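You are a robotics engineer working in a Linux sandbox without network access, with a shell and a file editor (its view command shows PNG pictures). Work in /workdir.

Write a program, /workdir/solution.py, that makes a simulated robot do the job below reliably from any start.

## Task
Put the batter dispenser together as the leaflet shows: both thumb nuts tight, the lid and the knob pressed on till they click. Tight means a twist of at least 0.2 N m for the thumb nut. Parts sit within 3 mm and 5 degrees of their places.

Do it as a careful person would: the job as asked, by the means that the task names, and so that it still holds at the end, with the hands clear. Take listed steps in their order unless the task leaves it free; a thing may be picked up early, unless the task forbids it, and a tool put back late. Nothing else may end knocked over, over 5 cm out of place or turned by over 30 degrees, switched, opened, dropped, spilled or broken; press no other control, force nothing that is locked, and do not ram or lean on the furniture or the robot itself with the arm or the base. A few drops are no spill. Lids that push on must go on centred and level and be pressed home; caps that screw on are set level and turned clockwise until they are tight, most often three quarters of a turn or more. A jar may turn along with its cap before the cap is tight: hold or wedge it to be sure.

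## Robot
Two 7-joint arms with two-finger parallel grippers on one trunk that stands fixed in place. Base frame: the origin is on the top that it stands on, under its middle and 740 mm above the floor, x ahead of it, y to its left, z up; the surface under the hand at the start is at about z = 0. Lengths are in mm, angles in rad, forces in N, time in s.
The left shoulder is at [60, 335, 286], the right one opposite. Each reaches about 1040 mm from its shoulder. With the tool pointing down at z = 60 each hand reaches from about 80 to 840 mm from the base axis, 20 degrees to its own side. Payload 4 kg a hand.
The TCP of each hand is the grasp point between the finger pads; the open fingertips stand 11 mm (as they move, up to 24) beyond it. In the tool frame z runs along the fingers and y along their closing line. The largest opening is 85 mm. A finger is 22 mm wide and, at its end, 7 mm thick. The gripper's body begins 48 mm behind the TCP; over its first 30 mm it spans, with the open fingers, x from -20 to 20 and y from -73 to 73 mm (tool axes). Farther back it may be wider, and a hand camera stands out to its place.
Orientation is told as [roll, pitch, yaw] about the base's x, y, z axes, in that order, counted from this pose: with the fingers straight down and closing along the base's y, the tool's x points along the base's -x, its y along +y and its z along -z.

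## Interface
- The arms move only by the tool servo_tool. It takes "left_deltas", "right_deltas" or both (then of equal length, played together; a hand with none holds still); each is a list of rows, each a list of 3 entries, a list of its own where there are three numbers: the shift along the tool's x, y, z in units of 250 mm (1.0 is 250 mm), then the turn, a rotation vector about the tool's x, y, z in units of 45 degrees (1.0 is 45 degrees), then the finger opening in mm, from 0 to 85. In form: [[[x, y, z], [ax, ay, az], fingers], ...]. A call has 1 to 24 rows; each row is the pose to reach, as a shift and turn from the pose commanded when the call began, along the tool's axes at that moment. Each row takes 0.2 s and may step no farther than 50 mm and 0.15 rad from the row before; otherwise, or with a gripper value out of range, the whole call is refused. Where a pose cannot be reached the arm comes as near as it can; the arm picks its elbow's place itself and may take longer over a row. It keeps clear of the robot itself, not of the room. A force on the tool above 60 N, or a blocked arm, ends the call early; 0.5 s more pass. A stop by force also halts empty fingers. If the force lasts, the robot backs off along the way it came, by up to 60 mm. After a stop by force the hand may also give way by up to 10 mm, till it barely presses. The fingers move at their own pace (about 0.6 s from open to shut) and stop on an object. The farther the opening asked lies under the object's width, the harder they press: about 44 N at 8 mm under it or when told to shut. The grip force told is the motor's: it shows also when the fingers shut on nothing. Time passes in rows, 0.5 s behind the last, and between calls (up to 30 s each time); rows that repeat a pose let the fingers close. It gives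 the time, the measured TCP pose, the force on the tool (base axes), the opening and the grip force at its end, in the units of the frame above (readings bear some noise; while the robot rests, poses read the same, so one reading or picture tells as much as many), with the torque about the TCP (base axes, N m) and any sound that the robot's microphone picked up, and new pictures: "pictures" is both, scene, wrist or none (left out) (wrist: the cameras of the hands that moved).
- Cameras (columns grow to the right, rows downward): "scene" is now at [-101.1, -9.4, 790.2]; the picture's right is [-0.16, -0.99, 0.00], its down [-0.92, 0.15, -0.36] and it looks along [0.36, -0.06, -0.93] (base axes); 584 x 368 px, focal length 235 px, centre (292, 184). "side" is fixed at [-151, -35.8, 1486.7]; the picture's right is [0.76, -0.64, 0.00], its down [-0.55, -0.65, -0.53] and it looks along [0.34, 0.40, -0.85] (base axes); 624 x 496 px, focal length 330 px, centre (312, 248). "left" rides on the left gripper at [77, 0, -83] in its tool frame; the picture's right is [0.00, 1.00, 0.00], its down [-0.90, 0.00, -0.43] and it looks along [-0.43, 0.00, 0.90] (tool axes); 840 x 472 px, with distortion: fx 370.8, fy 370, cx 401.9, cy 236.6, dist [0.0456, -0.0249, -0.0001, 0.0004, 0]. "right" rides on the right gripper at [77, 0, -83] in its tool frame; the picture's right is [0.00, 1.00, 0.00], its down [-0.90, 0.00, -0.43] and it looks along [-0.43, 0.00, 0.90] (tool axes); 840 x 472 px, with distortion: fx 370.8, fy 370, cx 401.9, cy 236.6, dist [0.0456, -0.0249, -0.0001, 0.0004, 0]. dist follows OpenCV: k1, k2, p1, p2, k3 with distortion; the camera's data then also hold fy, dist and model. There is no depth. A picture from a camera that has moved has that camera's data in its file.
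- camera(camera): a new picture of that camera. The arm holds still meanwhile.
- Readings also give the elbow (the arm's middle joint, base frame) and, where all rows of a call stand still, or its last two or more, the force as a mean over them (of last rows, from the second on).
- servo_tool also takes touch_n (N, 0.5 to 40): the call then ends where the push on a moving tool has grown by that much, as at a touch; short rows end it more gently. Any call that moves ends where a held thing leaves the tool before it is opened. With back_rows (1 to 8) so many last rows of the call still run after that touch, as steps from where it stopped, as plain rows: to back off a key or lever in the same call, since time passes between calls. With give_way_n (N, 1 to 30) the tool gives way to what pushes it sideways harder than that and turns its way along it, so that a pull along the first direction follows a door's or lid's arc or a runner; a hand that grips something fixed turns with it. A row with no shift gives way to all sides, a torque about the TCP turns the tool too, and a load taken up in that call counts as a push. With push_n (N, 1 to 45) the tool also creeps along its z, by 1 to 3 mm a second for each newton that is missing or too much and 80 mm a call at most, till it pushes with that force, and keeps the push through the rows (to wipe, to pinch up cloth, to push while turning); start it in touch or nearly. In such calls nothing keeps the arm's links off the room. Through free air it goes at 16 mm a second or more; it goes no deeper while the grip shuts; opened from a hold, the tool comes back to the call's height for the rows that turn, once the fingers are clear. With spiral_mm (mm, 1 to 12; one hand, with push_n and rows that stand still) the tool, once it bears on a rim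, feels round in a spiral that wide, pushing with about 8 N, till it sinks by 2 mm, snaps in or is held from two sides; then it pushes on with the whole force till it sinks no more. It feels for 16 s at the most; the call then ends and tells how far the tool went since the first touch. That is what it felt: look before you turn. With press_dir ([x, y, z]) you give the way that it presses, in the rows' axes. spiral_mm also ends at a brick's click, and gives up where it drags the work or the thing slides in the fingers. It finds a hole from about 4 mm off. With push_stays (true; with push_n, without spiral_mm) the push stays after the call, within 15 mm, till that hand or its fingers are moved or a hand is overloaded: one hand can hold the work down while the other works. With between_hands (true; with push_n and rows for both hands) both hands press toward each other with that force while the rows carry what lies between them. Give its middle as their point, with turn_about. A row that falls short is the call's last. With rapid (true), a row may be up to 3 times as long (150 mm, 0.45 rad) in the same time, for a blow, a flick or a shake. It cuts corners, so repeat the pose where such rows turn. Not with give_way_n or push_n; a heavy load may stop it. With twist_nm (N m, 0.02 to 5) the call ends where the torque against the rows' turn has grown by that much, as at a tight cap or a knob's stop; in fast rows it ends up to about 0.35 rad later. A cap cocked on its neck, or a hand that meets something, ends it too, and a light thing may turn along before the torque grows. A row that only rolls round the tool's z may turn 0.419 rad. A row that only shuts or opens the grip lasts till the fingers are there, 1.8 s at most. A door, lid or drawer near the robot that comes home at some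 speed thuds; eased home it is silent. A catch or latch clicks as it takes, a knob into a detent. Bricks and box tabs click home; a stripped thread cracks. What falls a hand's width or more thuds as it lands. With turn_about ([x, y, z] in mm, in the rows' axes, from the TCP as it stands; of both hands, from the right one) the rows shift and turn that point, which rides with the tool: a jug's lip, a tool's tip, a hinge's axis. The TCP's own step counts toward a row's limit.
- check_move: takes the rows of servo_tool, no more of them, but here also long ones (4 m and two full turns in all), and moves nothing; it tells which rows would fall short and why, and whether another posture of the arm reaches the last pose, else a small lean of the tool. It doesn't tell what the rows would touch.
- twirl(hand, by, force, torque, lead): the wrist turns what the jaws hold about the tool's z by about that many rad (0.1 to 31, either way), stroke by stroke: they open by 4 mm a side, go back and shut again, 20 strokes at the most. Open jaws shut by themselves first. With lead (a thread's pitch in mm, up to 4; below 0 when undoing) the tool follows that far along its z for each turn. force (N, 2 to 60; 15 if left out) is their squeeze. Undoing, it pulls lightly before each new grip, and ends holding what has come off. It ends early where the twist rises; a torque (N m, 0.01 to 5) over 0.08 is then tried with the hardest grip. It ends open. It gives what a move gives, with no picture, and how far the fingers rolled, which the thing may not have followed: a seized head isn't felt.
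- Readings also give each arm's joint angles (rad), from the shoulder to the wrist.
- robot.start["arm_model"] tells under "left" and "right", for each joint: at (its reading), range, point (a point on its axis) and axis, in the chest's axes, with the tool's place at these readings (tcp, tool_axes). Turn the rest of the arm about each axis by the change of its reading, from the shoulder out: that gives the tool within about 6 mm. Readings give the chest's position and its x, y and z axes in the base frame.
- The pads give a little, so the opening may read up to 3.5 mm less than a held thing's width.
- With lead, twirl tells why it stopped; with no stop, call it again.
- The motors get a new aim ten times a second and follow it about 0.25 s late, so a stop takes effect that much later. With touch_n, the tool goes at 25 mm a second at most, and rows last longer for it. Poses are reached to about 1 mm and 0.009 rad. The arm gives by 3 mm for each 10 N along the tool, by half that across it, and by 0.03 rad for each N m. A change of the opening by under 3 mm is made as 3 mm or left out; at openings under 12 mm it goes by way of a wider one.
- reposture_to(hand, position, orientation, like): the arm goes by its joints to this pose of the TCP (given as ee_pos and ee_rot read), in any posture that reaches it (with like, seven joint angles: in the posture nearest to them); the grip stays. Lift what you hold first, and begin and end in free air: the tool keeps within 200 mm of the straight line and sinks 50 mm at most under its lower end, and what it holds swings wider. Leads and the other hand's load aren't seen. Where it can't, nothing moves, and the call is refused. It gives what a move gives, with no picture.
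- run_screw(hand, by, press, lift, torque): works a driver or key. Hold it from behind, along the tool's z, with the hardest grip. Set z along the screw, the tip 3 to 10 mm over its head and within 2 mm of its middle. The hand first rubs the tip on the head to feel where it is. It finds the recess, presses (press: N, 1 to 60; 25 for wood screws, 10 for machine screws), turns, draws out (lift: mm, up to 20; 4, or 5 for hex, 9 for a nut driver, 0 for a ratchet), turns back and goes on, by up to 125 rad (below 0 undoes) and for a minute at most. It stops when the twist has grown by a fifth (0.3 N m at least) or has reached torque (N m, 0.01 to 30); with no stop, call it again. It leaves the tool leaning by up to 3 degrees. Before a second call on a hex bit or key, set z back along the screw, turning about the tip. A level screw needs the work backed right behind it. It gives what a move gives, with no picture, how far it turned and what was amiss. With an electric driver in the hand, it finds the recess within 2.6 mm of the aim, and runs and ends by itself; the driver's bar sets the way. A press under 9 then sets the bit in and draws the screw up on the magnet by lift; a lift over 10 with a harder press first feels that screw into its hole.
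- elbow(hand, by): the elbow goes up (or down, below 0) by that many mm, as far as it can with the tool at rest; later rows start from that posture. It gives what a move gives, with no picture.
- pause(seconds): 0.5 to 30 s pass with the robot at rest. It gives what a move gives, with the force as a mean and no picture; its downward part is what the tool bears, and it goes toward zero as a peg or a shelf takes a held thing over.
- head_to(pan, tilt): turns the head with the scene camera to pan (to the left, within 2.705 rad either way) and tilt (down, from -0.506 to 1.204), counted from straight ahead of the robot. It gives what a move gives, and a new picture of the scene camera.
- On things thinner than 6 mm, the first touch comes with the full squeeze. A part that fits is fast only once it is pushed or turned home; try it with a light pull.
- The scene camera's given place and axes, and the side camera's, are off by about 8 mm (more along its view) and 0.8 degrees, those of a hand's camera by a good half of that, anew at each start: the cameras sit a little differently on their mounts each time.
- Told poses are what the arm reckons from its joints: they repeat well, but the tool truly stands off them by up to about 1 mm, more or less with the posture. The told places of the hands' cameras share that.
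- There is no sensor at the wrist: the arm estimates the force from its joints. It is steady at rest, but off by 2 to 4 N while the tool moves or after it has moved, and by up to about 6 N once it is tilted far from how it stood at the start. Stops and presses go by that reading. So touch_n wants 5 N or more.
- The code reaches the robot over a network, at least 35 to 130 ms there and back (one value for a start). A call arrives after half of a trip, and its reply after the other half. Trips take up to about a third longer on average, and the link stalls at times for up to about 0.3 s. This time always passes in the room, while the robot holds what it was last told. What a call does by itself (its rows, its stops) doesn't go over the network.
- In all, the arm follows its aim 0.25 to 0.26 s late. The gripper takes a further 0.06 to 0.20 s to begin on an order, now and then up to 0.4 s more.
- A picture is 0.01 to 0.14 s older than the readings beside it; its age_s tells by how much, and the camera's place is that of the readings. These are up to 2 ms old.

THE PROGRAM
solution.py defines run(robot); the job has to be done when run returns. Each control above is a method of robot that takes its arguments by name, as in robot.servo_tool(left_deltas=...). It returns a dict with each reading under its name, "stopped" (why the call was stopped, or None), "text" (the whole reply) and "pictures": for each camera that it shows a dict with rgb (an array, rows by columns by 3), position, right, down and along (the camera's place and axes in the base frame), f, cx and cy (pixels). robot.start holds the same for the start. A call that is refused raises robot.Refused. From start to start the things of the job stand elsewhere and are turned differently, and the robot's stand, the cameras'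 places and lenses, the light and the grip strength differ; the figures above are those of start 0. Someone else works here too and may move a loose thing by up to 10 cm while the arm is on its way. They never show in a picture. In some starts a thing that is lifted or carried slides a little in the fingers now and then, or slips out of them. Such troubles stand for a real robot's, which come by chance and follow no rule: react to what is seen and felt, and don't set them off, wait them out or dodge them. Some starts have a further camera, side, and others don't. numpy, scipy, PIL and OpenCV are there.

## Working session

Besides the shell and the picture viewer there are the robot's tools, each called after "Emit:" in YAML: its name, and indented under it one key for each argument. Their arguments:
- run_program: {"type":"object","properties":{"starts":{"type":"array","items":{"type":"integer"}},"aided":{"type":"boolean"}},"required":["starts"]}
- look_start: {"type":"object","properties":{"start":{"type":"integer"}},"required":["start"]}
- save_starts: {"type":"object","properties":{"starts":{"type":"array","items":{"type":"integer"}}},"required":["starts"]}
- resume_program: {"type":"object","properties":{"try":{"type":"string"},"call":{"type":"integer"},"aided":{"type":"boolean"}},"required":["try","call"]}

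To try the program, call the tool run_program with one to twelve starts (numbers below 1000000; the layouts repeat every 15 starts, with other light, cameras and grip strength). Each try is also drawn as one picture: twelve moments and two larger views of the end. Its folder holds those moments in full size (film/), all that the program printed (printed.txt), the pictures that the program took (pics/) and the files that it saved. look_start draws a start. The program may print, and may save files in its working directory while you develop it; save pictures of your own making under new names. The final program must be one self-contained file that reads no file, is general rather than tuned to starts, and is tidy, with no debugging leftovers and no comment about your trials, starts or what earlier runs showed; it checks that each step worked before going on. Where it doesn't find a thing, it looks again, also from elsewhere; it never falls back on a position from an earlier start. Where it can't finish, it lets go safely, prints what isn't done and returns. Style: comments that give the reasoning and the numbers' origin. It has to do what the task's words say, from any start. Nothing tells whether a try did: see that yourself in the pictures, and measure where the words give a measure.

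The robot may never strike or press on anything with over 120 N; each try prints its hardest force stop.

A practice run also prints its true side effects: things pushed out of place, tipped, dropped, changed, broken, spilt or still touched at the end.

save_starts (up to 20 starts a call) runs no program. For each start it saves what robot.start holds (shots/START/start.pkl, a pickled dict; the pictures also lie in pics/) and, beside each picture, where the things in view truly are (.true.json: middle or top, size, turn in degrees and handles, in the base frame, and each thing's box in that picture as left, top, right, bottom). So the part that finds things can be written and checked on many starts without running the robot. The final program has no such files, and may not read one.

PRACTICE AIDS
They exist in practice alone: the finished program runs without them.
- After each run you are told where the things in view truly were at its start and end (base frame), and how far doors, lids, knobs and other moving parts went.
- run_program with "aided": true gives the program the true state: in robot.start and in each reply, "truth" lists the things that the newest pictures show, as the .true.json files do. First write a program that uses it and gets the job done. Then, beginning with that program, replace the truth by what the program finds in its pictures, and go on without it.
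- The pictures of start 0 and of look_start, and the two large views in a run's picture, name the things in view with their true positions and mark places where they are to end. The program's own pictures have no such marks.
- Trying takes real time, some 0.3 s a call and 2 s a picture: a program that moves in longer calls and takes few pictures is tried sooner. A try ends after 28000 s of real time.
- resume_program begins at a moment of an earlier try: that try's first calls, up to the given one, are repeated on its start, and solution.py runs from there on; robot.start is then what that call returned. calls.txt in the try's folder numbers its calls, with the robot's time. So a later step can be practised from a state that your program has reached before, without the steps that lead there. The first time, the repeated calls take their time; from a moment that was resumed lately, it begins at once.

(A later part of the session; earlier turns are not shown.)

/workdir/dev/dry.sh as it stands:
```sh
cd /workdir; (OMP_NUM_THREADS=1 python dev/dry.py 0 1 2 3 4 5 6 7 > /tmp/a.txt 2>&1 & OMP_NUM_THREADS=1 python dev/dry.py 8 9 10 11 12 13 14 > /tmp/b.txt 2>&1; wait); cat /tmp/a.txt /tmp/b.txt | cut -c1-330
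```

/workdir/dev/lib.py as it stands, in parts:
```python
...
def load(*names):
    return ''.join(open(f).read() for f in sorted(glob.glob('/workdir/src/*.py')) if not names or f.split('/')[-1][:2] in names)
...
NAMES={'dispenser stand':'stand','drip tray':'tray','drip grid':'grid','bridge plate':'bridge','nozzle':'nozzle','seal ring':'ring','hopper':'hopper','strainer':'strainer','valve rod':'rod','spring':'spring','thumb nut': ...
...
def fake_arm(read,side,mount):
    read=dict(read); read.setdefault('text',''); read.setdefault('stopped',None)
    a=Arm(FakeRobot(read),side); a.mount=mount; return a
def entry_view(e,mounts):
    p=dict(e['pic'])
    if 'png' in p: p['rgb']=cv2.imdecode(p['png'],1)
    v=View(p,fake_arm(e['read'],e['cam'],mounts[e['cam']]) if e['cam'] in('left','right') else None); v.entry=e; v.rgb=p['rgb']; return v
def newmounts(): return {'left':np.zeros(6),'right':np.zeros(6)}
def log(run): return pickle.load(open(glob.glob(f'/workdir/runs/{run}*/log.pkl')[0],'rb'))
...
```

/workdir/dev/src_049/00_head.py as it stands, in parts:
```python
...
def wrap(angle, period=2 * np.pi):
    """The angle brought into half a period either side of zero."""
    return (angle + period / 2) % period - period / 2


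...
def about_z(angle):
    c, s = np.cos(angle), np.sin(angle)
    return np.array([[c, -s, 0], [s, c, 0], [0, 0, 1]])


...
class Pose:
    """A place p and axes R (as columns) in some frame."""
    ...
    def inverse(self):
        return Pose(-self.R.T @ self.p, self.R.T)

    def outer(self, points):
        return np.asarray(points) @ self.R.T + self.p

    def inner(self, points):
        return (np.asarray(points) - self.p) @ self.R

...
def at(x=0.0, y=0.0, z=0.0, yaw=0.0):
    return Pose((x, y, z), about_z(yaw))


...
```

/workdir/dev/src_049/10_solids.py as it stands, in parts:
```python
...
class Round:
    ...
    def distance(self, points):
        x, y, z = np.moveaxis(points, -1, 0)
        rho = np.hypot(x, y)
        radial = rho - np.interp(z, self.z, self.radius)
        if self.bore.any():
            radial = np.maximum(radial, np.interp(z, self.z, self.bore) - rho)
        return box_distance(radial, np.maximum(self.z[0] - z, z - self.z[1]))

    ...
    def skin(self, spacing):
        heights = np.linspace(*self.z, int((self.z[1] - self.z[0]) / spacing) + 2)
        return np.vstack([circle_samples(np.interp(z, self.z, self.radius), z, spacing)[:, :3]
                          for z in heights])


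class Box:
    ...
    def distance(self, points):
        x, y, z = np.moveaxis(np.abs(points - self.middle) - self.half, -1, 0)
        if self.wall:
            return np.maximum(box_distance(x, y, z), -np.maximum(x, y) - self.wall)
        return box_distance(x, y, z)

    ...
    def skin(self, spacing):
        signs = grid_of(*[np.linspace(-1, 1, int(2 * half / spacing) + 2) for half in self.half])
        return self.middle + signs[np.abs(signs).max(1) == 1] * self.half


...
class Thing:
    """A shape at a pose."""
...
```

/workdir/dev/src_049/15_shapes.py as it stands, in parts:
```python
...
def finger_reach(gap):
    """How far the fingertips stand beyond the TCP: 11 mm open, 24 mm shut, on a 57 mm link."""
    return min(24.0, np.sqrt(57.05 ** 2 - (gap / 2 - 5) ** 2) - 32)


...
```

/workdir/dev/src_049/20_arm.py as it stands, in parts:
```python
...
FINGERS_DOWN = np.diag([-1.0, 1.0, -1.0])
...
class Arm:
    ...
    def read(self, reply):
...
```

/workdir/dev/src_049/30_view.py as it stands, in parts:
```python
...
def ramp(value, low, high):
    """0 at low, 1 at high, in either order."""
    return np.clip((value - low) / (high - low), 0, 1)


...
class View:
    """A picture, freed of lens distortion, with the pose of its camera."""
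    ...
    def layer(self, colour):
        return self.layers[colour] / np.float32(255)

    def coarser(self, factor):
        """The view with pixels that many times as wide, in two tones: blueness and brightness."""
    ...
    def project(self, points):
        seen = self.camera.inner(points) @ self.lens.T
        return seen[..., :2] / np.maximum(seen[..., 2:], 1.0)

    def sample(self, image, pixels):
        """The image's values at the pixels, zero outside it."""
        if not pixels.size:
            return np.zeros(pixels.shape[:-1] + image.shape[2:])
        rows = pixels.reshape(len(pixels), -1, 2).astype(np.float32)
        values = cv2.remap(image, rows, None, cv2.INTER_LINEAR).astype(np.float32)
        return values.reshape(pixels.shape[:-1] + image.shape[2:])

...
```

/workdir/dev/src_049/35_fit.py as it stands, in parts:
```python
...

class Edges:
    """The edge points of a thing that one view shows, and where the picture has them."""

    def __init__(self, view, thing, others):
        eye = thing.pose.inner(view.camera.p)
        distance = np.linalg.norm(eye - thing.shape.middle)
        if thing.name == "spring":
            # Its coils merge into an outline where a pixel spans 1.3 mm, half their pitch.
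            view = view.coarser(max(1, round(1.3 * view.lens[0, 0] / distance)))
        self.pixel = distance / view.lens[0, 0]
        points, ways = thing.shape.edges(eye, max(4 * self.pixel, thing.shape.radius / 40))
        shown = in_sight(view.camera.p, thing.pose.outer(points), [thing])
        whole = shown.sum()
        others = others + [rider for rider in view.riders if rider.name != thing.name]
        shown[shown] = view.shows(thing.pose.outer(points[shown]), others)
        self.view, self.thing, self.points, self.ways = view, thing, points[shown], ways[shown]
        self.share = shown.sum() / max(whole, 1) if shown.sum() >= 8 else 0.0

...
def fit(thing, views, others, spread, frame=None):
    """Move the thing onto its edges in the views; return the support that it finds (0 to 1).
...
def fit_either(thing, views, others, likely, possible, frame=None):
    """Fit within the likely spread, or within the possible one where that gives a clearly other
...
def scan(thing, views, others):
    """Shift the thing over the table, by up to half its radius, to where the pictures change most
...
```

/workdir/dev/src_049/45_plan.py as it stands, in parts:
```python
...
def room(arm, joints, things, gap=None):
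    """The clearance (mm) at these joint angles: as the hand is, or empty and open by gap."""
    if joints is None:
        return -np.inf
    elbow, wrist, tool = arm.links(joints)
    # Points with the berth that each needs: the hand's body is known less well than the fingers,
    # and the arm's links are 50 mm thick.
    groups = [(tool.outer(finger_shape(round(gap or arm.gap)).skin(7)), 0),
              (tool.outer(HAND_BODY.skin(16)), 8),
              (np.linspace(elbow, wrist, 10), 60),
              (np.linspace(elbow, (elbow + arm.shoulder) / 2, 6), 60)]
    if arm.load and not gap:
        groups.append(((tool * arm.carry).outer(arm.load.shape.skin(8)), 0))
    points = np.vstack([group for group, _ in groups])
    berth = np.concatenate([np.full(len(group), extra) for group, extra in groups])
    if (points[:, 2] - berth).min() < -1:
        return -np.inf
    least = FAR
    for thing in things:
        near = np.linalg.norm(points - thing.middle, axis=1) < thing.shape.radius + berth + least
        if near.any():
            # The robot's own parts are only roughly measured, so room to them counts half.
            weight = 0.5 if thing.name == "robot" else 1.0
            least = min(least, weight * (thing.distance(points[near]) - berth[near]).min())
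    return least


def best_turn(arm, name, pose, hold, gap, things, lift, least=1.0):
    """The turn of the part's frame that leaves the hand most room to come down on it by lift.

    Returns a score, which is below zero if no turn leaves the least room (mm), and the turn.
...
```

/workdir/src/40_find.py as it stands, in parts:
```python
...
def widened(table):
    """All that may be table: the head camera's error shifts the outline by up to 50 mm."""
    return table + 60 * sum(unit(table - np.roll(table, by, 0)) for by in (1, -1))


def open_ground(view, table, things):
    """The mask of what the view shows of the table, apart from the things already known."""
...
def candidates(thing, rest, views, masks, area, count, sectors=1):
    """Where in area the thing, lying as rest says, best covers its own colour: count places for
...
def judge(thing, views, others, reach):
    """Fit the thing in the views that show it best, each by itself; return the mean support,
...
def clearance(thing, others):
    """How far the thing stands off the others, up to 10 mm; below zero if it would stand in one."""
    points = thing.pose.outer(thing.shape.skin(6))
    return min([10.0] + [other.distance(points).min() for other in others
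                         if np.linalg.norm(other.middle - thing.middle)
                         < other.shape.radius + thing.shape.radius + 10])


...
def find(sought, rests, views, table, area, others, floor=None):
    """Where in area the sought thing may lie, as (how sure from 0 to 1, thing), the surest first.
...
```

```bash
cd /workdir; cat > dev/leaf.py <<'E'
exec(open('/workdir/dev/lib.py').read())
import os
def cases():
    C=[];TR={}
    for d in sorted(glob.glob('/workdir/runs/*/log.pkl')):
        run=d.split('/')[-2]; n=int(run.split('start')[1])
        if run<'020': continue
        L=pickle.load(open(d,'rb'))
        t=next((t for e in L for t in e['truth'] or [] if t['name']=='leaflet'),None)
        if t: TR[n%15]=t
        E=[e for e in L if e['cam']!='scene' and e.get('state') and not e['state']['things'] and e['state']['table']]
        st=next((e['state'] for e in L if e.get('state') and e['state']['things']),None)
        if len(E)>5 and st and n not in [c[1] for c in C]: C.append((run,n,E,st))
    return [(run,E,st,TR[n%15]) for run,n,E,st in C if n%15 in TR]
if __name__=='__main__':
    C=cases(); pickle.dump(C,open('/tmp/leaf.pkl','wb')); print(len(C),[(c[0],len(c[1])) for c in C])
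E
python dev/leaf.py
cat > /tmp/j.py <<'E'
exec(open('/workdir/dev/lib.py').read())
C=pickle.load(open('/tmp/leaf.pkl','rb'))[int(sys.argv[1])::2]
for run,E,st,t in C:
    V=[entry_view(e,newmounts()) for e in E]; tp=at(*t['centre'][:2],0,np.radians(t['yaw'])); table=np.array(st['table'])
    others=[Thing(n,Pose(p,R)) for n,p,R,l in st['things'] if n=='stand']
    masks=[open_ground(v,table,others) for v in V]; err=lambda x:'%4d %4d %4d'%(*tp.inner(x.pose.p)[:2],np.degrees(wrap(x.pose.yaw-tp.yaw)))
    t0=time.time(); F=[]
    for merit,pose in candidates(Thing('leaflet'),Pose(),V,masks,widened(table),8):
        th=Thing('leaflet',pose); e0=err(th); s=scan(th,V,others); F.append((s*ramp(merit,0,.3),e0,err(th),merit))
    F.sort(reverse=True); print(run,'%.0fs'%(time.time()-t0),*['| %.2f %s > %s m%.2f'%f for f in F[:3]],flush=True)
E
(OMP_NUM_THREADS=1 python /tmp/j.py 0 > /tmp/a.txt 2>&1 & OMP_NUM_THREADS=1 python /tmp/j.py 1 > /tmp/b.txt 2>&1; wait); cat /tmp/a.txt /tmp/b.txt
```

```text
33 [('030_start3', 14), ('030_start5', 14), ('031_start12', 14), ('031_start4', 14), ('032_start101', 15), ('032_start102', 16), ('032_start103', 15), ('032_start104', 15), ('042_start13', 15), ('042_start2', 15), ('042_start7', 16), ('042_start8', 15), ('047_start105', 15), ('047_start106', 14), ('047_start107', 15), ('047_start108', 14), ('047_start109', 15), ('047_start110', 15), ('048_start111', 14), ('048_start112', 15), ('048_start113', 13), ('048_start114', 14), ('048_start115', 12), ('048_start116', 14), ('051_start118', 16), ('051_start130', 14), ('052_start135', 16), ('052_start136', 15), ('052_start138', 14), ('052_start141', 14), ('052_start142', 16), ('052_start143', 15), ('052_start144', 16)]
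030_start3 2s | 0.14    7   12   -2 >   -8   -8   -2 m0.78 | 0.12    7   12  178 >    9   -6  178 m0.78 | 0.11 -113   16   -2 >  -92    0   -2 m0.54
031_start12 2s | 0.16   14    1    0 >    5   -8    0 m0.71 | 0.13   14    1 -179 >    5   -8 -179 m0.71 | 0.11 -104   -1 -179 >  -85   -1 -179 m0.56
032_start101 2s | 0.12   -1    3   -1 >    6   -6   -1 m0.80 | 0.11 -121    5   -1 >   -8   -2   -1 m0.51 | 0.11   -1    3  178 >  -12   -5  178 m0.80
032_start103 2s | 0.13    1   23    3 >    4    4    3 m0.76 | 0.10    1   23 -176 >    4    4 -176 m0.76 | 0.10 -117   14   -2 >    0   -8   -2 m0.53
042_start13 2s | 0.14   -2   13   -2 >    0   -5   -2 m0.75 | 0.11   -2   13  178 >  -10    2  178 m0.75 | 0.09 -121    4    3 > -111   -3    3 m0.51
042_start7 2s | 0.16    4    9    2 >   -3   -1    2 m0.87 | 0.13    4    9 -177 >   14    0 -177 m0.87 | 0.11 -114    3    2 >    0   -3    2 m0.58
047_start105 2s | 0.12   -1    3   -2 >   -1    3   -2 m0.69 | 0.09   -1    3  177 >  -10   -6  177 m0.69 | 0.07 -120    7 -176 >    1    0 -176 m0.51
047_start107 2s | 0.10   10   22    5 >   -5    0    5 m0.80 | 0.10   10   22 -174 >    5   -7 -174 m0.80 | 0.08 -108    9    5 >   -1   -2    5 m0.52
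047_start109 2s | 0.16    7    3   -2 >   -3   -4   -2 m0.89 | 0.12    7    3  177 >   -3   -4  177 m0.89 | 0.10 -112    8   -2 >    0   -1   -2 m0.58
048_start111 2s | 0.18    5   19    2 >    5    0    2 m0.78 | 0.13 -114   12    2 >   -1   -5    2 m0.48 | 0.11  124   25    2 >    1   -2    2 m0.47
048_start113 2s | 0.11    2   -4    4 >    2   -4    4 m0.84 | 0.10 -116    0   -2 > -127   -8   -2 m0.61 | 0.09 -116    0  177 > -127   -8  177 m0.61
048_start115 2s | 0.17 -106   11    0 >  -93   -1    0 m0.53 | 0.17    8    4    0 >   -4   -8    0 m0.76 | 0.16 -106   11 -179 >  -26    0 -179 m0.53
051_start118 2s | 0.13    1   11    3 >    4   -7    3 m0.82 | 0.11    1   11 -176 >   12    3 -176 m0.82 | 0.10 -117    3    3 >   -2   -1    3 m0.58
052_start135 2s | 0.14    0    3   -2 >   -9   -6   -2 m0.73 | 0.11 -120    7  177 >  -91   -1  177 m0.47 | 0.11    0    3  177 >   -9   -6  177 m0.73
052_start138 2s | 0.15    2   11    3 >   -6    1    3 m0.77 | 0.13    2   11 -176 >   -6    1 -176 m0.77 | 0.10 -116    3    3 >   -2   -1    3 m0.51
052_start142 2s | 0.18    4    9    2 >   -3    0    2 m0.85 | 0.15    4    9 -177 >   -3    0 -177 m0.85 | 0.11 -114    3    2 >    0   -3    2 m0.57
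052_start144 2s | 0.10   11    2   -4 >    1   -5   -4 m0.85 | 0.09  126   13    1 >  116    5    1 m0.55 | 0.08   11    2  175 >   11    2  175 m0.85
030_start5 2s | 0.13    8   28    2 >    0    0    2 m0.77 | 0.10    8   28 -177 >    8   10 -177 m0.77 | 0.09 -110   35  176 >  -91   -2  176 m0.50
031_start4 2s | 0.16    5    7   -2 >   -4   -1   -2 m0.82 | 0.13    5    7  177 >    3  -11  177 m0.82 | 0.10 -113   11   -2 >    7   -8   -2 m0.49
032_start102 2s | 0.13   18    6    0 >    0    7    0 m0.69 | 0.10   18    6 -179 >    9   -2 -179 m0.69 | 0.09 -106   11   -5 >  -78    0   -5 m0.55
032_start104 2s | 0.17    8   11    0 >    0    1    0 m0.76 | 0.13    8   11  180 >    0    1  180 m0.76 | 0.12 -110   11    0 >    3   -1    0 m0.52
042_start2 2s | 0.11    5   15    5 >    8   -2    5 m0.80 | 0.10    5   15 -174 >    0  -13 -174 m0.80 | 0.09 -105  118  -90 > -113  108  -90 m0.28
042_start8 2s | 0.17   10   13    4 >    0    4    4 m0.85 | 0.13 -109   17   -2 > -110   -1   -2 m0.59 | 0.12   10   13 -176 >    0    4 -176 m0.85
047_start106 2s | 0.18    2    9    0 >    0   -9    0 m0.83 | 0.15    2    9 -180 >    2    9 -180 m0.83 | 0.13 -117    9    0 >   -6   -8    0 m0.55
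047_start108 2s | 0.18    0   11   -2 >    2   -6   -2 m0.78 | 0.13    0   11  178 >    2   -6  178 m0.78 | 0.11 -118    3    3 >   -4   -1    3 m0.50
047_start110 2s | 0.16    9   10    2 >    0    0    2 m0.84 | 0.12    9   10 -177 >    0    0 -177 m0.84 | 0.11 -109    3    2 >    2    3    2 m0.57
048_start112 2s | 0.16   11   15    2 >    3    5    2 m0.80 | 0.12   11   15 -177 >    3    5 -177 m0.80 | 0.09 -107    9    2 >   -3   10    2 m0.55
048_start114 2s | 0.15   11   15    1 >    1    6    1 m0.83 | 0.10   11   15 -178 >    1    6 -178 m0.83 | 0.08 -109   10   -4 > -109   10   -4 m0.55
048_start116 2s | 0.12    9   15   -1 >    0    7   -1 m0.79 | 0.10 -110   17   -1 >   -7    1   -1 m0.52 | 0.10    9   15  178 >    0    7  178 m0.79
051_start130 2s | 0.20    8    6    0 >   -5    6    0 m0.71 | 0.17    8    6 -179 >   -5    6 -179 m0.71 | 0.16 -107   13    0 >  -93    0    0 m0.52
052_start136 2s | 0.15    5   10    0 >   -5    2    0 m0.83 | 0.12    5   10 -180 >   -5    2 -180 m0.83 | 0.10 -115   10    0 > -107    0    0 m0.55
052_start141 2s | 0.12    9   27   -3 >    9    8   -3 m0.74 | 0.10 -110   33    2 >   -6    5    2 m0.51 | 0.09    9   27  176 >    9  -10  176 m0.74
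052_start143 2s | 0.15    1   11    4 >    9    1    4 m0.86 | 0.12    1   11 -176 >    9    1 -176 m0.86 | 0.11 -119    3    4 > -110   -6    4 m0.59
```

```bash
cd /workdir; cat > /tmp/j.py <<'E'
exec(open('/workdir/dev/lib.py').read())
C=pickle.load(open('/tmp/leaf.pkl','rb'))[int(sys.argv[1])::2]
for run,E,st,t in C:
    V=[entry_view(e,newmounts()) for e in E]; tp=at(*t['centre'][:2],0,np.radians(t['yaw'])); table=np.array(st['table'])
    others=[Thing(n,Pose(p,R)) for n,p,R,l in st['things'] if n=='stand']
    masks=[open_ground(v,table,others) for v in V]; err=lambda x:'%3d %3d %6.1f'%(*tp.inner(x.pose.p)[:2],np.degrees(wrap(x.pose.yaw-tp.yaw)))
    t0=time.time(); out=[]
    cand=candidates(Thing('leaflet'),Pose(),V,masks,widened(table),1)
    cand.sort(key=lambda c:abs(wrap(c[1].yaw-tp.yaw)))
    for mode in 'BCD':
        r=[]
        for merit,pose in cand:
            th=Thing('leaflet',pose); scan(th,V,others)
            if mode=='B': s=judge(th,V,others,10)
            if mode=='C': s=fit(th,V,others,(12,12,0,0,0,0.1))
            if mode=='D': fit(th,[v.coarser(4) for v in V],others,(15,15,0,0,0,0.1)); s=fit(th,[v.coarser(4) for v in V],others,(5,5,0,0,0,0.02))
            r.append((s,err(th)))
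        out.append('%s %.2f/%.2f %s'%(mode,r[0][0],r[1][0],r[0][1]))
    print('%-13s'%run,'%.0fs'%(time.time()-t0),' | '.join(out),flush=True)
E
(OMP_NUM_THREADS=1 python /tmp/j.py 0 > /tmp/a.txt 2>&1 & OMP_NUM_THREADS=1 python /tmp/j.py 1 > /tmp/b.txt 2>&1; wait); cat /tmp/a.txt /tmp/b.txt
```

```text
030_start3    2s B 0.58/0.34   0  -5    0.0 | C 0.36/0.33  -7  -6   -0.6 | D 0.70/0.54   4  -6   -0.5
031_start12   2s B 0.63/0.41   1  -5    0.8 | C 0.44/0.32   3  -5    0.3 | D 0.75/0.50   3  -5    0.7
032_start101  2s B 0.61/0.42   1  -5   -1.0 | C 0.40/0.37  -1  -6   -1.5 | D 0.73/0.55   0  -5   -1.2
032_start103  2s B 0.64/0.39  -2   0    0.2 | C 0.41/0.33   1   3   -0.1 | D 0.65/0.46  -2   2    0.3
042_start13   2s B 0.64/0.50  -5   2    0.2 | C 0.32/0.31  -3   5    0.6 | D 0.60/0.58   0   3    0.3
042_start7    2s B 0.54/0.43   2   2    1.0 | C 0.41/0.38   4   2    0.3 | D 0.73/0.63   3   1    0.5
047_start105  2s B 0.71/0.42  -4  -1   -0.0 | C 0.46/0.32  -2   0    0.4 | D 0.76/0.54   0  -1    0.3
047_start107  2s B 0.47/0.49   0   0    0.8 | C 0.43/0.47   1  -2    0.4 | D 0.74/0.65   3   0    0.2
047_start109  2s B 0.78/0.52  -4   1    0.3 | C 0.53/0.49   0   1    0.3 | D 0.80/0.70   0   1    0.5
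048_start111  2s B 0.61/0.44  -2   3    0.5 | C 0.41/0.40   1   3    1.4 | D 0.73/0.56   0   2    1.4
048_start113  2s B 0.74/0.44   1  -5    0.6 | C 0.48/0.42 -10  -5    0.6 | D 0.71/0.61  -6  -5    0.1
048_start115  2s B 0.64/0.29   0  -1   -0.0 | C 0.57/0.27   1  -2    0.2 | D 0.82/0.54   0  -2   -0.0
051_start118  2s B 0.53/0.40   3  10    1.0 | C 0.32/0.28   2   8    3.1 | D 0.60/0.52   5   6    1.8
052_start135  2s B 0.71/0.42  -9  -2   -0.1 | C 0.35/0.28  -6   0   -1.2 | D 0.57/0.44  -6  -2    0.3
052_start138  2s B 0.61/0.40  -6   1   -0.6 | C 0.35/0.27  -4   0    0.3 | D 0.61/0.52  -2   0    0.4
052_start142  3s B 0.49/0.41   0   5    1.5 | C 0.51/0.43  -1   0    0.6 | D 0.76/0.66  -1   0    0.5
052_start144  2s B 0.68/0.43   0   0    0.4 | C 0.42/0.36  11   0    0.2 | D 0.70/0.58   0   0    0.5
030_start5    2s B 0.55/0.35  -4   4    0.7 | C 0.44/0.41   6   4    0.1 | D 0.63/0.58   3   2    0.4
031_start4    2s B 0.88/0.40  -8   0    0.3 | C 0.46/0.34  -1   0    0.4 | D 0.70/0.54  -2   0    0.9
032_start102  2s B 0.64/0.35  -5   0    0.2 | C 0.54/0.34   4   3   -0.1 | D 0.64/0.53   2   0    0.7
032_start104  2s B 0.69/0.42  -2  -3   -0.6 | C 0.42/0.33   0  -3   -0.3 | D 0.70/0.55   1  -3   -0.3
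042_start2    2s B 0.67/0.56   6  -3    0.6 | C 0.45/0.34   4  -1    0.2 | D 0.61/0.53   4  -2    0.2
042_start8    2s B 0.68/0.52  -1   3    0.6 | C 0.47/0.39   1   3    0.4 | D 0.77/0.61   1   3    0.7
047_start106  2s B 0.64/0.43  -2   1    0.2 | C 0.46/0.35  -2   0    0.4 | D 0.68/0.57   0   0    0.6
047_start108  2s B 0.70/0.54   0   0   -0.4 | C 0.50/0.44   2   0   -0.4 | D 0.77/0.62   2   0   -0.4
047_start110  2s B 0.71/0.57   0   4    0.6 | C 0.54/0.42   2   3    0.5 | D 0.79/0.61   3   3    0.6
048_start112  2s B 0.56/0.44  -4   6    0.5 | C 0.37/0.35   4   6    0.2 | D 0.59/0.55   2   4    1.6
048_start114  2s B 0.68/0.35   3   7    0.3 | C 0.48/0.34   2   8    0.2 | D 0.68/0.54   0   8    0.6
048_start116  2s B 0.58/0.53  -1   6    0.7 | C 0.49/0.37   0   4   -0.2 | D 0.79/0.60   0   4   -0.4
051_start130  2s B 0.59/0.25  -5   1    1.0 | C 0.48/0.29  -1   0   -0.1 | D 0.76/0.55  -3   0    0.2
052_start136  2s B 0.65/0.47  -8   3    1.6 | C 0.39/0.33   0   3    0.1 | D 0.71/0.53  -1   2    0.7
052_start141  2s B 0.58/0.33   2   9   -0.1 | C 0.28/0.29   3   0    2.5 | D 0.54/0.42   2   2    2.3
052_start143  2s B 0.63/0.53   2   0    0.4 | C 0.43/0.33   3   0    0.9 | D 0.79/0.51   3   0    0.7
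```

```bash
cd /workdir; python - <<'E'
import re
f='src/35_fit.py'; s=open(f).read()
s=s.replace('''class Edges:
''','''# The mm that a pixel should span where only a thing's outline counts: the spring's coils merge
# at half their pitch, and the lines printed on the leaflet fade at five times their width.
BLUR = {"spring": 1.3, "leaflet": 5.0}


class Edges:
''')
s=s.replace('''        if thing.name == "spring":
            # Its coils merge into an outline where a pixel spans 1.3 mm, half their pitch.
            view = view.coarser(max(1, round(1.3 * view.lens[0, 0] / distance)))
''','''        if thing.name in BLUR:
            view = view.coarser(max(1, round(BLUR[thing.name] * view.lens[0, 0] / distance)))
''')
open(f,'w').write(s)
E
cat > /tmp/j.py <<'E'
exec(open('/workdir/dev/lib.py').read())
C=pickle.load(open('/tmp/leaf.pkl','rb'))[int(sys.argv[1])::2]
for run,E,st,t in C:
    V=[entry_view(e,newmounts()) for e in E]; tp=at(*t['centre'][:2],0,np.radians(t['yaw'])); table=np.array(st['table'])
    others=[Thing(n,Pose(p,R)) for n,p,R,l in st['things'] if n=='stand']
    masks=[open_ground(v,table,others) for v in V]; err=lambda x:'%3d %3d %6.1f'%(*tp.inner(x.pose.p)[:2],np.degrees(wrap(x.pose.yaw-tp.yaw)))
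    t0=time.time(); out=[]
    F=find(Thing('leaflet'),[Pose()],V,table,widened(table),others)
    out.append('A '+' , '.join('%.2f %s'%(s,err(x)) for s,x in F[:2]))
    cand=candidates(Thing('leaflet'),Pose(),V,masks,widened(table),1)
    cand.sort(key=lambda c:abs(wrap(c[1].yaw-tp.yaw)))
    r=[]
    for merit,pose in cand:
        th=Thing('leaflet',pose); fit(th,V,others,(35,35,0,0,0,0.1)); s=fit(th,V,others,(5,5,0,0,0,0.02))
        P=th.pose.outer(th.shape.skin(15)); 
        thru=np.concatenate([v.sample(v.layer('table'),v.project(P))[v.sample(v.unhidden,v.project(P))>.5] for v in V]).mean()
        r.append((s,thru,err(th)))
    out.append('%.2f/%.2f thru %.3f/%.3f %s'%(r[0][0],r[1][0],r[0][1],r[1][1],r[0][2]))
    print('%-13s'%run,'%.0fs'%(time.time()-t0),' | '.join(out),flush=True)
E
(OMP_NUM_THREADS=1 python /tmp/j.py 0 > /tmp/a.txt 2>&1 & OMP_NUM_THREADS=1 python /tmp/j.py 1 > /tmp/b.txt 2>&1; wait); cat /tmp/a.txt /tmp/b.txt
```

```text
030_start3    2s A 0.85   3  -6   -0.4 , 0.57   0   3  179.4 | 0.71/0.45 thru 0.032/0.034   4  -6   -0.5
031_start12   2s A 0.87   5  -5    1.6 , 0.56 -117  -3    0.3 | 0.76/0.52 thru 0.030/0.050   3  -5    0.8
032_start101  2s A 0.90   1  -6   -0.9 , 0.60 -119  -1   -3.2 | 0.74/0.55 thru 0.035/0.045   0  -6   -1.2
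032_start103  2s A 0.77  -6   9    2.2 , 0.55   8   6 -179.8 | 0.64/0.54 thru 0.057/0.054  -1   2    0.2
042_start13   2s A 0.78   0   3   -0.0 , 0.59  -1   4  179.9 | 0.60/0.58 thru 0.053/0.065   0   4    0.4
042_start7    2s A 0.70   6   1    0.4 , 0.60   6   1 -178.6 | 0.73/0.64 thru 0.024/0.031   4   1    0.5
047_start105  2s A 0.86   1  -2   -0.1 , 0.55 -121   0   -1.1 | 0.79/0.57 thru 0.028/0.037   0  -1    0.3
047_start107  2s A 0.91   0  -1    0.3 , 0.61 -115 114  -89.5 | 0.72/0.65 thru 0.052/0.037   2   0    0.3
047_start109  2s A 0.84   0   1    0.7 , 0.62 138   2    0.3 | 0.80/0.69 thru 0.022/0.034   0   1    0.7
048_start111  2s A 0.83   0   5    1.5 , 0.62 140   9    1.5 | 0.72/0.56 thru 0.059/0.081   0   2    1.5
048_start113  2s A 0.85  -2  -6    0.4 , 0.62 -113  -7   -0.9 | 0.70/0.59 thru 0.053/0.050  -9  -6   -0.1
048_start115  2s A 0.88   1  -1    0.3 , 0.67 -93  -1   -0.1 | 0.83/0.56 thru 0.026/0.028   0  -2   -0.0
051_start118  2s A 0.76   5   8    1.0 , 0.58  -1   8 -179.3 | 0.61/0.53 thru 0.041/0.061   4   5    2.0
052_start135  2s A 0.88  -6  -2   -0.0 , 0.58 -107   2   -1.3 | 0.59/0.46 thru 0.073/0.093  -7  -2    0.2
052_start138  2s A 0.67  -2   3    1.4 , 0.55 -82   2   -1.1 | 0.58/0.49 thru 0.055/0.068  -2   1    0.5
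052_start142  2s A 0.76   2  -1    1.0 , 0.63  -5   3 -176.6 | 0.75/0.64 thru 0.025/0.044  -1   0    0.4
052_start144  2s A 0.72   1   1    1.2 , 0.61 -10   0 -179.5 | 0.70/0.59 thru 0.050/0.063   0   0    0.5
030_start5    2s A 0.84  -5   2   -0.1 , 0.61 -10  20  179.3 | 0.63/0.57 thru 0.076/0.049   3   2    0.4
031_start4    2s A 0.83  -5   3    0.4 , 0.60 -124 115   87.4 | 0.68/0.52 thru 0.049/0.040  -2   0    1.0
032_start102  2s A 0.82   1   0    0.4 , 0.56 -120   1   -1.5 | 0.67/0.56 thru 0.041/0.060   2   0    0.7
032_start104  2s A 0.84   2  -6   -0.6 , 0.61 -12   0 -179.4 | 0.70/0.55 thru 0.036/0.048   1  -4   -0.4
042_start2    2s A 0.80   3  -4    1.2 , 0.59   4  -1 -178.3 | 0.58/0.50 thru 0.034/0.025   4  -1   -0.2
042_start8    2s A 0.83   0   3    0.8 , 0.66 -92   2    0.3 | 0.79/0.61 thru 0.035/0.057   1   3    0.6
047_start106  2s A 0.81  -2   1    0.2 , 0.61 -19   2 -178.8 | 0.71/0.56 thru 0.053/0.074  -1   0    0.5
047_start108  2s A 0.84   3  -1    0.1 , 0.64  -3   0  179.5 | 0.76/0.61 thru 0.023/0.041   2   0   -0.3
047_start110  2s A 0.84   6   2    0.9 , 0.63  -2   3 -179.2 | 0.80/0.62 thru 0.025/0.048   3   2    0.6
048_start112  2s A 0.80  -2   5    0.3 , 0.62  -9  13 -177.2 | 0.59/0.54 thru 0.064/0.063   2   5    1.5
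048_start114  2s A 0.77  15   7    0.6 , 0.60  -2  11 -179.3 | 0.67/0.56 thru 0.051/0.060   0   9    0.7
048_start116  2s A 0.85   2   3   -0.2 , 0.59 -22   5 -179.3 | 0.79/0.61 thru 0.034/0.050   0   4   -0.5
051_start130  2s A 0.82  -6   0    0.1 , 0.55 132   6    2.7 | 0.77/0.55 thru 0.020/0.022  -3   0    0.2
052_start136  2s A 0.84  -3   1    1.0 , 0.60 -13   4 -178.1 | 0.71/0.53 thru 0.059/0.062  -1   2    0.7
052_start141  2s A 0.82   3   9   -0.0 , 0.55  -1  19  179.5 | 0.51/0.42 thru 0.064/0.027   1   4    3.6
052_start143  2s A 0.87   1   0    0.5 , 0.65 -105   0   -0.1 | 0.78/0.43 thru 0.019/0.061   3   0    0.7
```

```bash
cd /workdir; python - <<'E'
f='src/45_plan.py'; s=open(f).read()
s=s.replace('''            least = min(least, weight * (thing.distance(points[near]) - berth[near]).min())
    return least
''','''            least = min(least, weight * (thing.distance(points[near]) - berth[near]).min())
        if thing.name == "leaflet" and thing.distance(arm.shoulder) < 130:
            # This near, the upper arm's root passes it closely in any posture and would come
            # down on its top edge at about 1.25 rad, so here the angle stands for the clearance.
            least = min(least, 200 * (1.15 - joints[1]))
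    return least
''')
open(f,'w').write(s)
E
time sh dev/dry.sh
```

```text
0 tra:l ^68/231 gri:l ^62/184 bri:l _47/257 nut:l ^35/165 nut:l ^35/127 noz:r ^31/124 rin:r32 ^32/141 hop:r ^32/152 str:l ^122/141 rod:l ^74/118 spr:l ^31/158 lid:l20 ^61/141 kno:l ^32/172 88 26242 22s
1 tra:l _38/178 gri:l ^42/203 bri:l ^77/263 nut:l _112/106 nut:l11 nut:l ^35/130 noz:l11 ^31/179 rin:l32 ^61/168 hop:r ^31/164 str:l ^32/235 rod:l ^74/128 spr:l _32/181 lid:l20 ^31/258 kno:l ^31/168 88 26530 24s
2 tra:l _38/235 gri:l _32/192 bri:l ^47/218 nut:l _35/172 nut:l ^35/164 noz:l ^32/128 rin:l32 ^31/128 hop:l _32/215 str:l20 str:l ^31/144 rod:l ^74/113 spr:l ^31/138 lid:l20 ^31/191 kno:l11 ^31/204 83 23466 25s
3 tra:l ^68/182 gri:l ^32/182 bri:l ^77/237 nut:l _35/155 nut:l5 nut:l ^35/115 noz:l11 ^62/177 rin:l32 ^32/181 hop:l ^31/155 str:l ^61/175 rod:l ^75/107 spr:l ^32/136 lid:r20 ^31/198 kno:l ^31/138 108 28378 26s
4 tra:l _38/204 gri:l ^31/199 bri:l _47/307 nut:l _35/132 nut:l ^35/120 noz:l ^32/124 rin:l32 ^31/250 hop:l _32/228 str:l ^62/212 rod:l ^75/103 spr:l ^31/173 lid:l ^32/191 kno:l _32/192 87 22856 21s
5 tra:l _38/195 gri:l ^32/199 bri:l _47/302 nut:l ^35/120 nut:l ^35/165 noz:l ^31/120 rin:l32 ^31/130 hop:r ^31/162 str:l ^61/164 rod:l ^74/124 spr:l ^32/164 lid:l ^62/164 kno:l ^32/187 95 26210 20s
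6 tra:l _38/216 gri:l ^31/198 bri:l _42/268 nut:l _35/124 nut:l ^95/145 noz:l20 ^62/130 rin:l32 ^31/153 hop:r _32/212 str:l ^62/146 rod:l ^75/118 spr:l _32/161 lid:l ^31/181 kno:l ^32/176 92 26679 22s
7 tra:l _38/151 gri:l ^31/167 bri:l ^47/258 nut:r _35/169 nut:l ^35/116 noz:l ^32/165 rin:l32 ^91/127 hop:l ^32/141 str:l ^32/185 rod:l ^75/115 spr:l ^31/133 lid:r ^32/179 kno:l20 ^31/183 98 28591 21s
8 tra:l _38/212 gri:l ^32/233 bri:l _47/321 nut:l ^35/159 nut:l _35/170 noz:l32 ^91/134 rin:l32 _32/145 hop:r ^32/142 str:l ^62/159 rod:l ^74/103 spr:l5 ^108/131 lid:l ^32/196 kno:l ^32/165 87 24760 24s
9 tra:l _38/212 gri:l5 ^31/212 bri:l _47/263 nut:l _35/161 nut:l ^65/122 noz:l ^31/159 rin:l32 ^31/131 hop:l ^61/144 str:l ^61/176 rod:l ^75/109 spr:l _31/189 lid:l11 ^31/250 kno:l ^31/195 76 21541 22s
10 tra:r _38/166 gri:r ^31/168 bri:r ^47/208 nut:r ^34/130 nut:r ^34/145 noz:r ^61/130 rin:r32 ^62/130 hop:r ^32/184 str:r ^32/187 rod:r ^74/110 spr:r ^31/162 lid:r ^31/190 kno:r5 _31/150 80 21433 19s
11 tra:l _38/204 gri:l ^61/246 bri:l _47/288 nut:l _35/170 nut:l ^35/163 noz:l _32/130 rin:l32 ^31/193 hop:l _32/247 str:l ^31/172 rod:l ^74/143 spr:l11 ^31/130 lid:r _32/204 kno:l ^32/147 95 25123 22s
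12 tra:r11 ^65/202 gri:l _32/182 bri:l ^47/272 nut:l _112/125 nut:l ^34/117 noz:l ^31/193 rin:l32 ^32/164 hop:l _32/228 str:l ^61/190 rod:l ^75/106 spr:l ^31/143 lid:r ^31/187 kno:l ^32/129 97 28002 22s
13 tra:l _38/170 gri:l ^61/204 bri:l _47/227 nut:l ^35/127 nut:l ^34/150 noz:l _32/167 rin:l32 ^92/127 hop:r ^32/157 str:l ^61/157 rod:l ^74/125 spr:l _32/162 lid:l20 ^91/185 kno:l32 ^212/114 90 25404 22s
14 tra:l _38/187 gri:l ^32/207 bri:l _47/274 nut:l ^35/113 nut:l _112/138 noz:l ^61/134 rin:l32 ^31/166 hop:l ^31/184 str:l ^32/156 rod:l ^75/144 spr:l20 ^61/218 lid:l _32/181 kno:l5 ^32/163 81 22195 22s
real	3m2.856s
user	5m29.666s
sys	0m4.055s
```

```bash
cd /workdir; grep -n "== step" runs/052_start136/diag.txt | head -5; sed -n '/== step 1 grid/,/== step 2/p' runs/052_start136/diag.txt | cut -c1-220; grep -h "check_load" runs/04[78]*/diag.txt runs/05[12]*/diag.txt | awk '{print}' | python -c "
import sys,re
for l in sys.stdin:
    m=re.search(r'moved \[([^\]]*)\]',l)
    if m:
        v=[float(x) for x in m.group(1).split()]
        if abs(v[2])>2.5: print(l.rstrip()[:200])
"
```

```text
18:== step 0 tray call 40 t 84 real 178
32:== step 1 grid call 95 t 214 real 843
45:== step 1 grid call 128 t 278 real 886
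58:== step 2 bridge call 155 t 326 real 920
71:== step 3 nut call 186 t 377 real 960
== step 1 grid call 95 t 214 real 843
   [101] confirm grid x2 sup 0.76/0.77 moved [ 0.8 -0.  -0.2] [0.  0.  0.2] at [717.2 328.6  -0.2]  err [-0.8  0.6 -0.2]
   [102] take grid x1 sup 0.82 moved [ 0.2 -0.  -0.2] [0. 0. 0.] at [717.3 328.6  -0.2]  err [-0.7  0.6 -0.2]
   [102] confirm grid x3 sup 0.78/0.78 moved [ 0.   0.  -0.1] [ 0.  0. -0.] at [717.2 328.6  -0.1]  err [-0.8  0.6 -0.1]
   [107] took grid left lean 0 gap 18.4
   [112] check_load grid x1 sup 0.74/0.65 moved [-0.  -0.1 -1.6] [-0.  -0.1  0. ] at [512.   98.  118.1]  err [-0.   0.9 -0.9]
   [113] check_load grid x1 sup 0.74/0.64 moved [-0.  -0.   0.1] [0.  0.1 0. ] at [369.6 251.8 117.8]  err [-0.4 -0.2 -0.2]
   [113] sight_base tray x2 sup 0.68 moved [-0.3  0.   0.2] [0.  0.  0.1] at [425.7 161.4  15.9]  err [-0.3  0.4 -0.1]
   [116] check_load grid x1 sup 0.50/0.62 moved [ -0.1  -0.4 -23.9] [ 0.3 -4.8  0. ] at [424.7 161.1  15.4] tilt 4.9 err [ -0.4   1.  -20.7] truetilt 4
   [116] sight_base tray x3 sup 0.63 moved [ 0.  -0.   0.2] [ 0.   0.  -0.1] at [425.7 161.4  15.9]  err [-0.3  0.4 -0.1]
   [122] set in, over seat by [-0.1  0.1 -2.9]
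   [126] confirm grid x2 sup 0.36/0.70 moved [-2.4 -2.2  6.8] [-5.7  6.  -0.2] at [421.9 157.8  26.6] tilt 8.3 err [-0.7  0.1 -0.5] truetilt 8
   [126] check_seated raised Trouble: the grid isn't seated
== step 1 grid call 128 t 278 real 886
   [131] confirm grid x2 sup 0.74/0.74 moved [-0.1 -0.3  0.2] [ 0. -0. -0.] at [421.8 157.5  26.8] tilt 8.3 err [-0.8 -0.2 -0.3] truetilt 8
   [132] take grid x1 sup 0.81 moved [ 0.6 -0.1  0.3] [0. 0. 0.] at [422.4 157.3  27.2] tilt 8.3 err [-0.1 -0.3  0. ] truetilt 8
   [132] confirm grid x3 sup 0.66/0.67 moved [ 0.2 -0.1 -0.1] [ 0. -0. -0.] at [422.  157.4  26.7] tilt 8.3 err [-0.6 -0.2 -0.4] truetilt 8
   [139] took grid left lean 5 gap 18.4
   [141] check_load grid x1 sup 0.78/0.58 moved [-0.2 -0.  -0.2] [-0. -0.  0.] at [511.7  98.2 119.5]  err [-0.4  0.1 -0.5]
   [142] check_load grid x1 sup 0.78/0.78 moved [0.  0.1 0.1] [ 0.  -0.  -0.1] at [369.4 252.5 119.8]  err [ 0.3  0.5 -0.2]
   [142] sight_base tray x2 sup 0.67 moved [0.  0.1 0.1] [0.  0.  0.1] at [425.7 161.4  15.8]  err [-0.3  0.4 -0.2]
   [145] check_load grid x1 sup 0.78/0.78 moved [-0.  -0.   0.3] [-0.   0.1  0. ] at [425.6 161.9  39.2]  err [-0.3 -0.1  0.2]
   [145] sight_base tray x3 sup 0.62 moved [-0.1  0.   0.1] [0. 0. 0.] at [425.6 161.5  15.8]  err [-0.4  0.5 -0.2]
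   [151] NOTE stopped in row 5 (left hand): the force on the tool changed by as much as was asked | z 60.1 F [1.7, 0.3, 2.3] M [-0.06, 0.11, 0.04] gap 18.4
   [151] set in, over seat by [-0.   0.   0.2]
   [155] confirm grid x2 sup 0.68/0.68 moved [-0.   0.4  0.6] [ 0.  0. -0.] at [425.6 161.8  20.3]  err [-0.4  0.8  0.3]
== step 2 bridge call 155 t 326 real 920
   [485] check_load spring x1 sup 0.43/0.67 moved [ 2.3 -0.3 -7.8] [ -0.6 -12.1  -0.1] at [421.9 159.9 226.8] tilt 12.4 err [ -6.9   0.8 -13.6] truetilt 61
   [529] check_load spring x1 sup 0.51/0.69 moved [-1.4 -0.2  4.7] [-0.3  4.1  0. ] at [431.1 157.6 244.2] tilt 3.9 err [-1.9 -0.  -8.9] truetilt 51
   [686] check_load spring x1 sup 0.49/0.94 moved [-2.6 -0.1 -8.5] [ 0.1  9.6 -0. ] at [381.9 280.4  51.6] tilt 9.6 err [-0.6 -3.4 -8.6]
   [723] check_load spring x1 sup 0.25/0.64 moved [-1.8  0.6 -8.2] [ 0.  14.7  0.4] at [439.3 156.8 244.5] tilt 13.3 err [ -2.1  -1.7 -10.9] truetilt 18
   [383] check_load strainer x1 sup 0.70/0.74 moved [ 0.2 -0.2 -2.7] [-0.1  0.1  0. ] at [316.2 167.9 226.1]  err [ 0.1 -0.   0.1] truetilt 1
   [335] check_load hopper x1 sup 0.75/0.75 moved [-0.3  0.3 -3.8] [ 0.2  0.2 -0.1] at [371.6 147.2 121.9]  err [1.6 0.1 0.9]
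   [116] check_load grid x1 sup 0.50/0.62 moved [ -0.1  -0.4 -23.9] [ 0.3 -4.8  0. ] at [424.7 161.1  15.4] tilt 4.9 err [ -0.4   1.  -20.7] truetilt 4
   [175] check_load bridge x1 sup 0.33/0.61 moved [ 0.5  0.5 -3.6] [ 0.3 -1.6  0.2] at [508.9 106.4 115.6] tilt 1.5 err [ 0.  -0.7  0.6]
   [144] check_load bridge x1 sup 0.34/0.70 moved [ 0.  -0.1 -4.7] [ 0.1 -0.2 -0.1] at [435.2 194.  113.1]  err [-0.7  0.1 -0.9]
```

```bash
cd /workdir; cat dev/held.py | head -40; sed -n 110,118p runs/052_start136/trace.txt
```

```text
exec(open('/workdir/dev/lib.py').read())
import os
def held(name,runs):
    """(run, n, view, pose as taken, tool, gap, truth) for pictures with this part in the hand"""
    for d in runs:
        if not os.path.exists(d+'/log.pkl'): continue
        carry=None
        for e in pickle.load(open(d+'/log.pkl','rb')):
            st=e.get('state'); k=st and st.get('load',{}).get(e['cam'])
            if k is None or st is None or st['things'][k][0]!=name: carry=None; continue
            r=e['read']; c=e['cam']; tool=Pose(r[c+'_ee_pos'],Rotation.from_euler('xyz',r[c+'_ee_rot']).as_matrix()@FINGERS_DOWN)
            if carry is None: carry=tool.inverse()*Pose(*st['things'][k][1:3])
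            T=[t for t in e['truth'] or [] if NAMES.get(t['name'])==name]
            T.sort(key=lambda t:np.linalg.norm(tool.p-t['centre']))
            yield d[-12:],e,st,carry,tool,r[c+'_finger_gap'],T[0] if T else None
110 reposture_to l take 241.7 [629.4, 245.1, 71.3] [-0.003, -0.002, -0.607] [0.159, 0.857, 0.028, 1.325, -0.03, 0.96, -2.658] [2.7, -0.5, 1.4] 18.4
111 reposture_to l set_in 247.2 [479.9, 68.7, 159.1] [0.003, 0.0, -2.395] [0.546, 0.576, -0.012, 1.566, 0.005, 0.995, -1.306] [-0.2, -0.2, -0.1] 18.4
112 servo_tool l set_in 248.4 [480.2, 68.7, 159.0] [-0.002, 0.005, -2.401] [0.552, 0.579, -0.01, 1.56, 0.014, 1.004, -1.306] [0.2, 0.1, -1.0] 18.4
113 servo_tool l set_in 251.4 [337.9, 222.8, 159.0] [0.0, -0.002, -2.402] [0.367, 0.201, 0.005, 2.19, -0.003, 0.754, -1.098] [-0.4, -0.4, 1.0] 18.4
114 servo_tool l set_in 253.4 [394.2, 132.0, 161.3] [-0.003, -0.002, -2.394] [0.517, 0.374, -0.019, 1.916, 0.009, 0.857, -1.288] [1.0, -0.3, 1.6] 18.4
115 servo_tool l set_in 257.6 [394.6, 132.2, 80.2] [-0.002, -0.002, -2.393] [0.522, 0.529, -0.012, 2.014, 0.009, 0.602, -1.286] [0.8, -0.8, 0.4] 18.4
116 servo_tool l set_in 258.8 [394.4, 132.3, 80.4] [-0.002, -0.002, -2.393] [0.522, 0.527, -0.012, 2.014, 0.009, 0.602, -1.286] [1.0, -0.8, 1.2] 18.4
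117 servo_tool l set_in 260.5 [391.8, 129.2, 98.1] [0.002, 0.085, -2.402] [0.656, 0.478, 0.068, 2.028, 0.091, 0.616, -1.41] [1.9, 0.5, 3.0] 18.4
118 servo_tool l set_in 261.5 [391.0, 128.8, 98.9] [-0.011, 0.085, -2.404] [0.66, 0.482, 0.066, 2.018, 0.091, 0.637, -1.412] [1.1, 0.8, 0.4] 18.4
```

```bash
cd /workdir; cat > dev/load.py <<'E'
exec(open('/workdir/dev/lib.py').read())
import ast,re
def loads(d):
    TR={}
    for l in open(d+'/trace.txt'):
        g=re.findall(r'\[[^\]]*\]',l); TR[int(l.split()[0])]=(l.split()[2],Pose(ast.literal_eval(g[0]),Rotation.from_euler('xyz',ast.literal_eval(g[1])).as_matrix()@FINGERS_DOWN))
    for e in pickle.load(open(d+'/log.pkl','rb')):
        st=e.get('state'); k=st and st.get('load',{}).get(e['cam'])
        if k is None or st is None or e['n']-1 not in TR: continue
        name=st['things'][k][0]; carry=TR[e['n']-1][1].inverse()*Pose(*st['things'][k][1:3])
        T=[t for t in e['truth'] or [] if NAMES.get(t['name'])==name]; tool=TR[e['n']][1]
        T.sort(key=lambda t:np.linalg.norm(tool.p-t['centre']))
        if not T or name=='spring': continue
        a=fake_arm(e['read'],e['cam'],np.array(st['mounts'][e['cam']])); a.load=Thing(name,tool*carry); a.carry=carry
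        p=dict(e['pic']); p['rgb']=cv2.imdecode(p['png'],1)
        yield e,a,View(p,a),T[0]
E
cat > /tmp/k.py <<'E'
exec(open('/workdir/dev/load.py').read())
likely, possible = np.array((0.3, 0.2, 1, 0.003, 0.005, 0.004)), np.array((1.5, 0.6, 22, 0.015, 0.22, 0.01))
mid=np.array((0.8,0.4,6,0.008,0.1,0.006))
D=sorted(glob.glob('/workdir/runs/04[78]_*')+glob.glob('/workdir/runs/05[12]_*'))
D=[d for d in D if glob.glob(d+'/log.pkl')][int(sys.argv[1])::2]; n=0
for d in D:
    for e,arm,v,T in loads(d):
        pads = Pose(arm.tool.outer((0, 0, finger_reach(arm.gap) - 8)), about_z(arm.tool.yaw))
        a=copy(arm.load); s=fit_either(a,[v],[],likely,possible,pads)
        b=copy(arm.load); s1=fit_either(b,[v],[],likely,mid,pads); s2=fit_either(b,[v],[],likely,possible,pads)
        ea,eb=a.middle-T['centre'],b.middle-T['centre']; n+=1
        if np.linalg.norm(ea-eb)>0.8 or np.linalg.norm(ea)>3: print(d[-12:],e['n'],a.name,'old %.2f'%s,np.round(ea,1),'%.1f'%np.degrees(a.pose.tilt),'new %.2f %.2f'%(s1,s2),np.round(eb,1),'%.1f'%np.degrees(b.pose.tilt),'true',T['tilt'],flush=True)
print(n)
E
(OMP_NUM_THREADS=1 python /tmp/k.py 0 > /tmp/a.txt 2>&1 & OMP_NUM_THREADS=1 python /tmp/k.py 1 > /tmp/b.txt 2>&1; wait); cat /tmp/a.txt /tmp/b.txt | cut -c1-200 | head -80
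```

```text
052_start138 175 bridge old 0.61 [ 0.  -0.7  0.6] 1.5 new 0.64 0.65 [ 0.2 -0.2 -0.5] 0.6 true 0
052_start142 134 tray old 0.62 [ 0.7 -0.7  0.8] 2.1 new 0.64 0.64 [0.3 0.1 0.4] 2.3 true 2
435
048_start112 73 tray old 0.44 [-0.8  1.  -0.3] 0.3 new 0.57 0.56 [-1.2  0.9  0.4] 0.6 true 0
048_start112 74 tray old 0.44 [-0.9  0.8 -0.2] 0.2 new 0.44 0.61 [-1.1  0.6  0.6] 0.8 true 0
052_start136 116 grid old 0.62 [ -0.4   1.  -20.7] 4.9 new 0.79 0.79 [-0.6  0.2  0.3] 3.8 true 4
052_start141 231 nut old 0.61 [0.9 0.3 0.2] 2.1 new 0.50 0.51 [ 1.4 -0.2  1.3] 0.4 true 0
407
```

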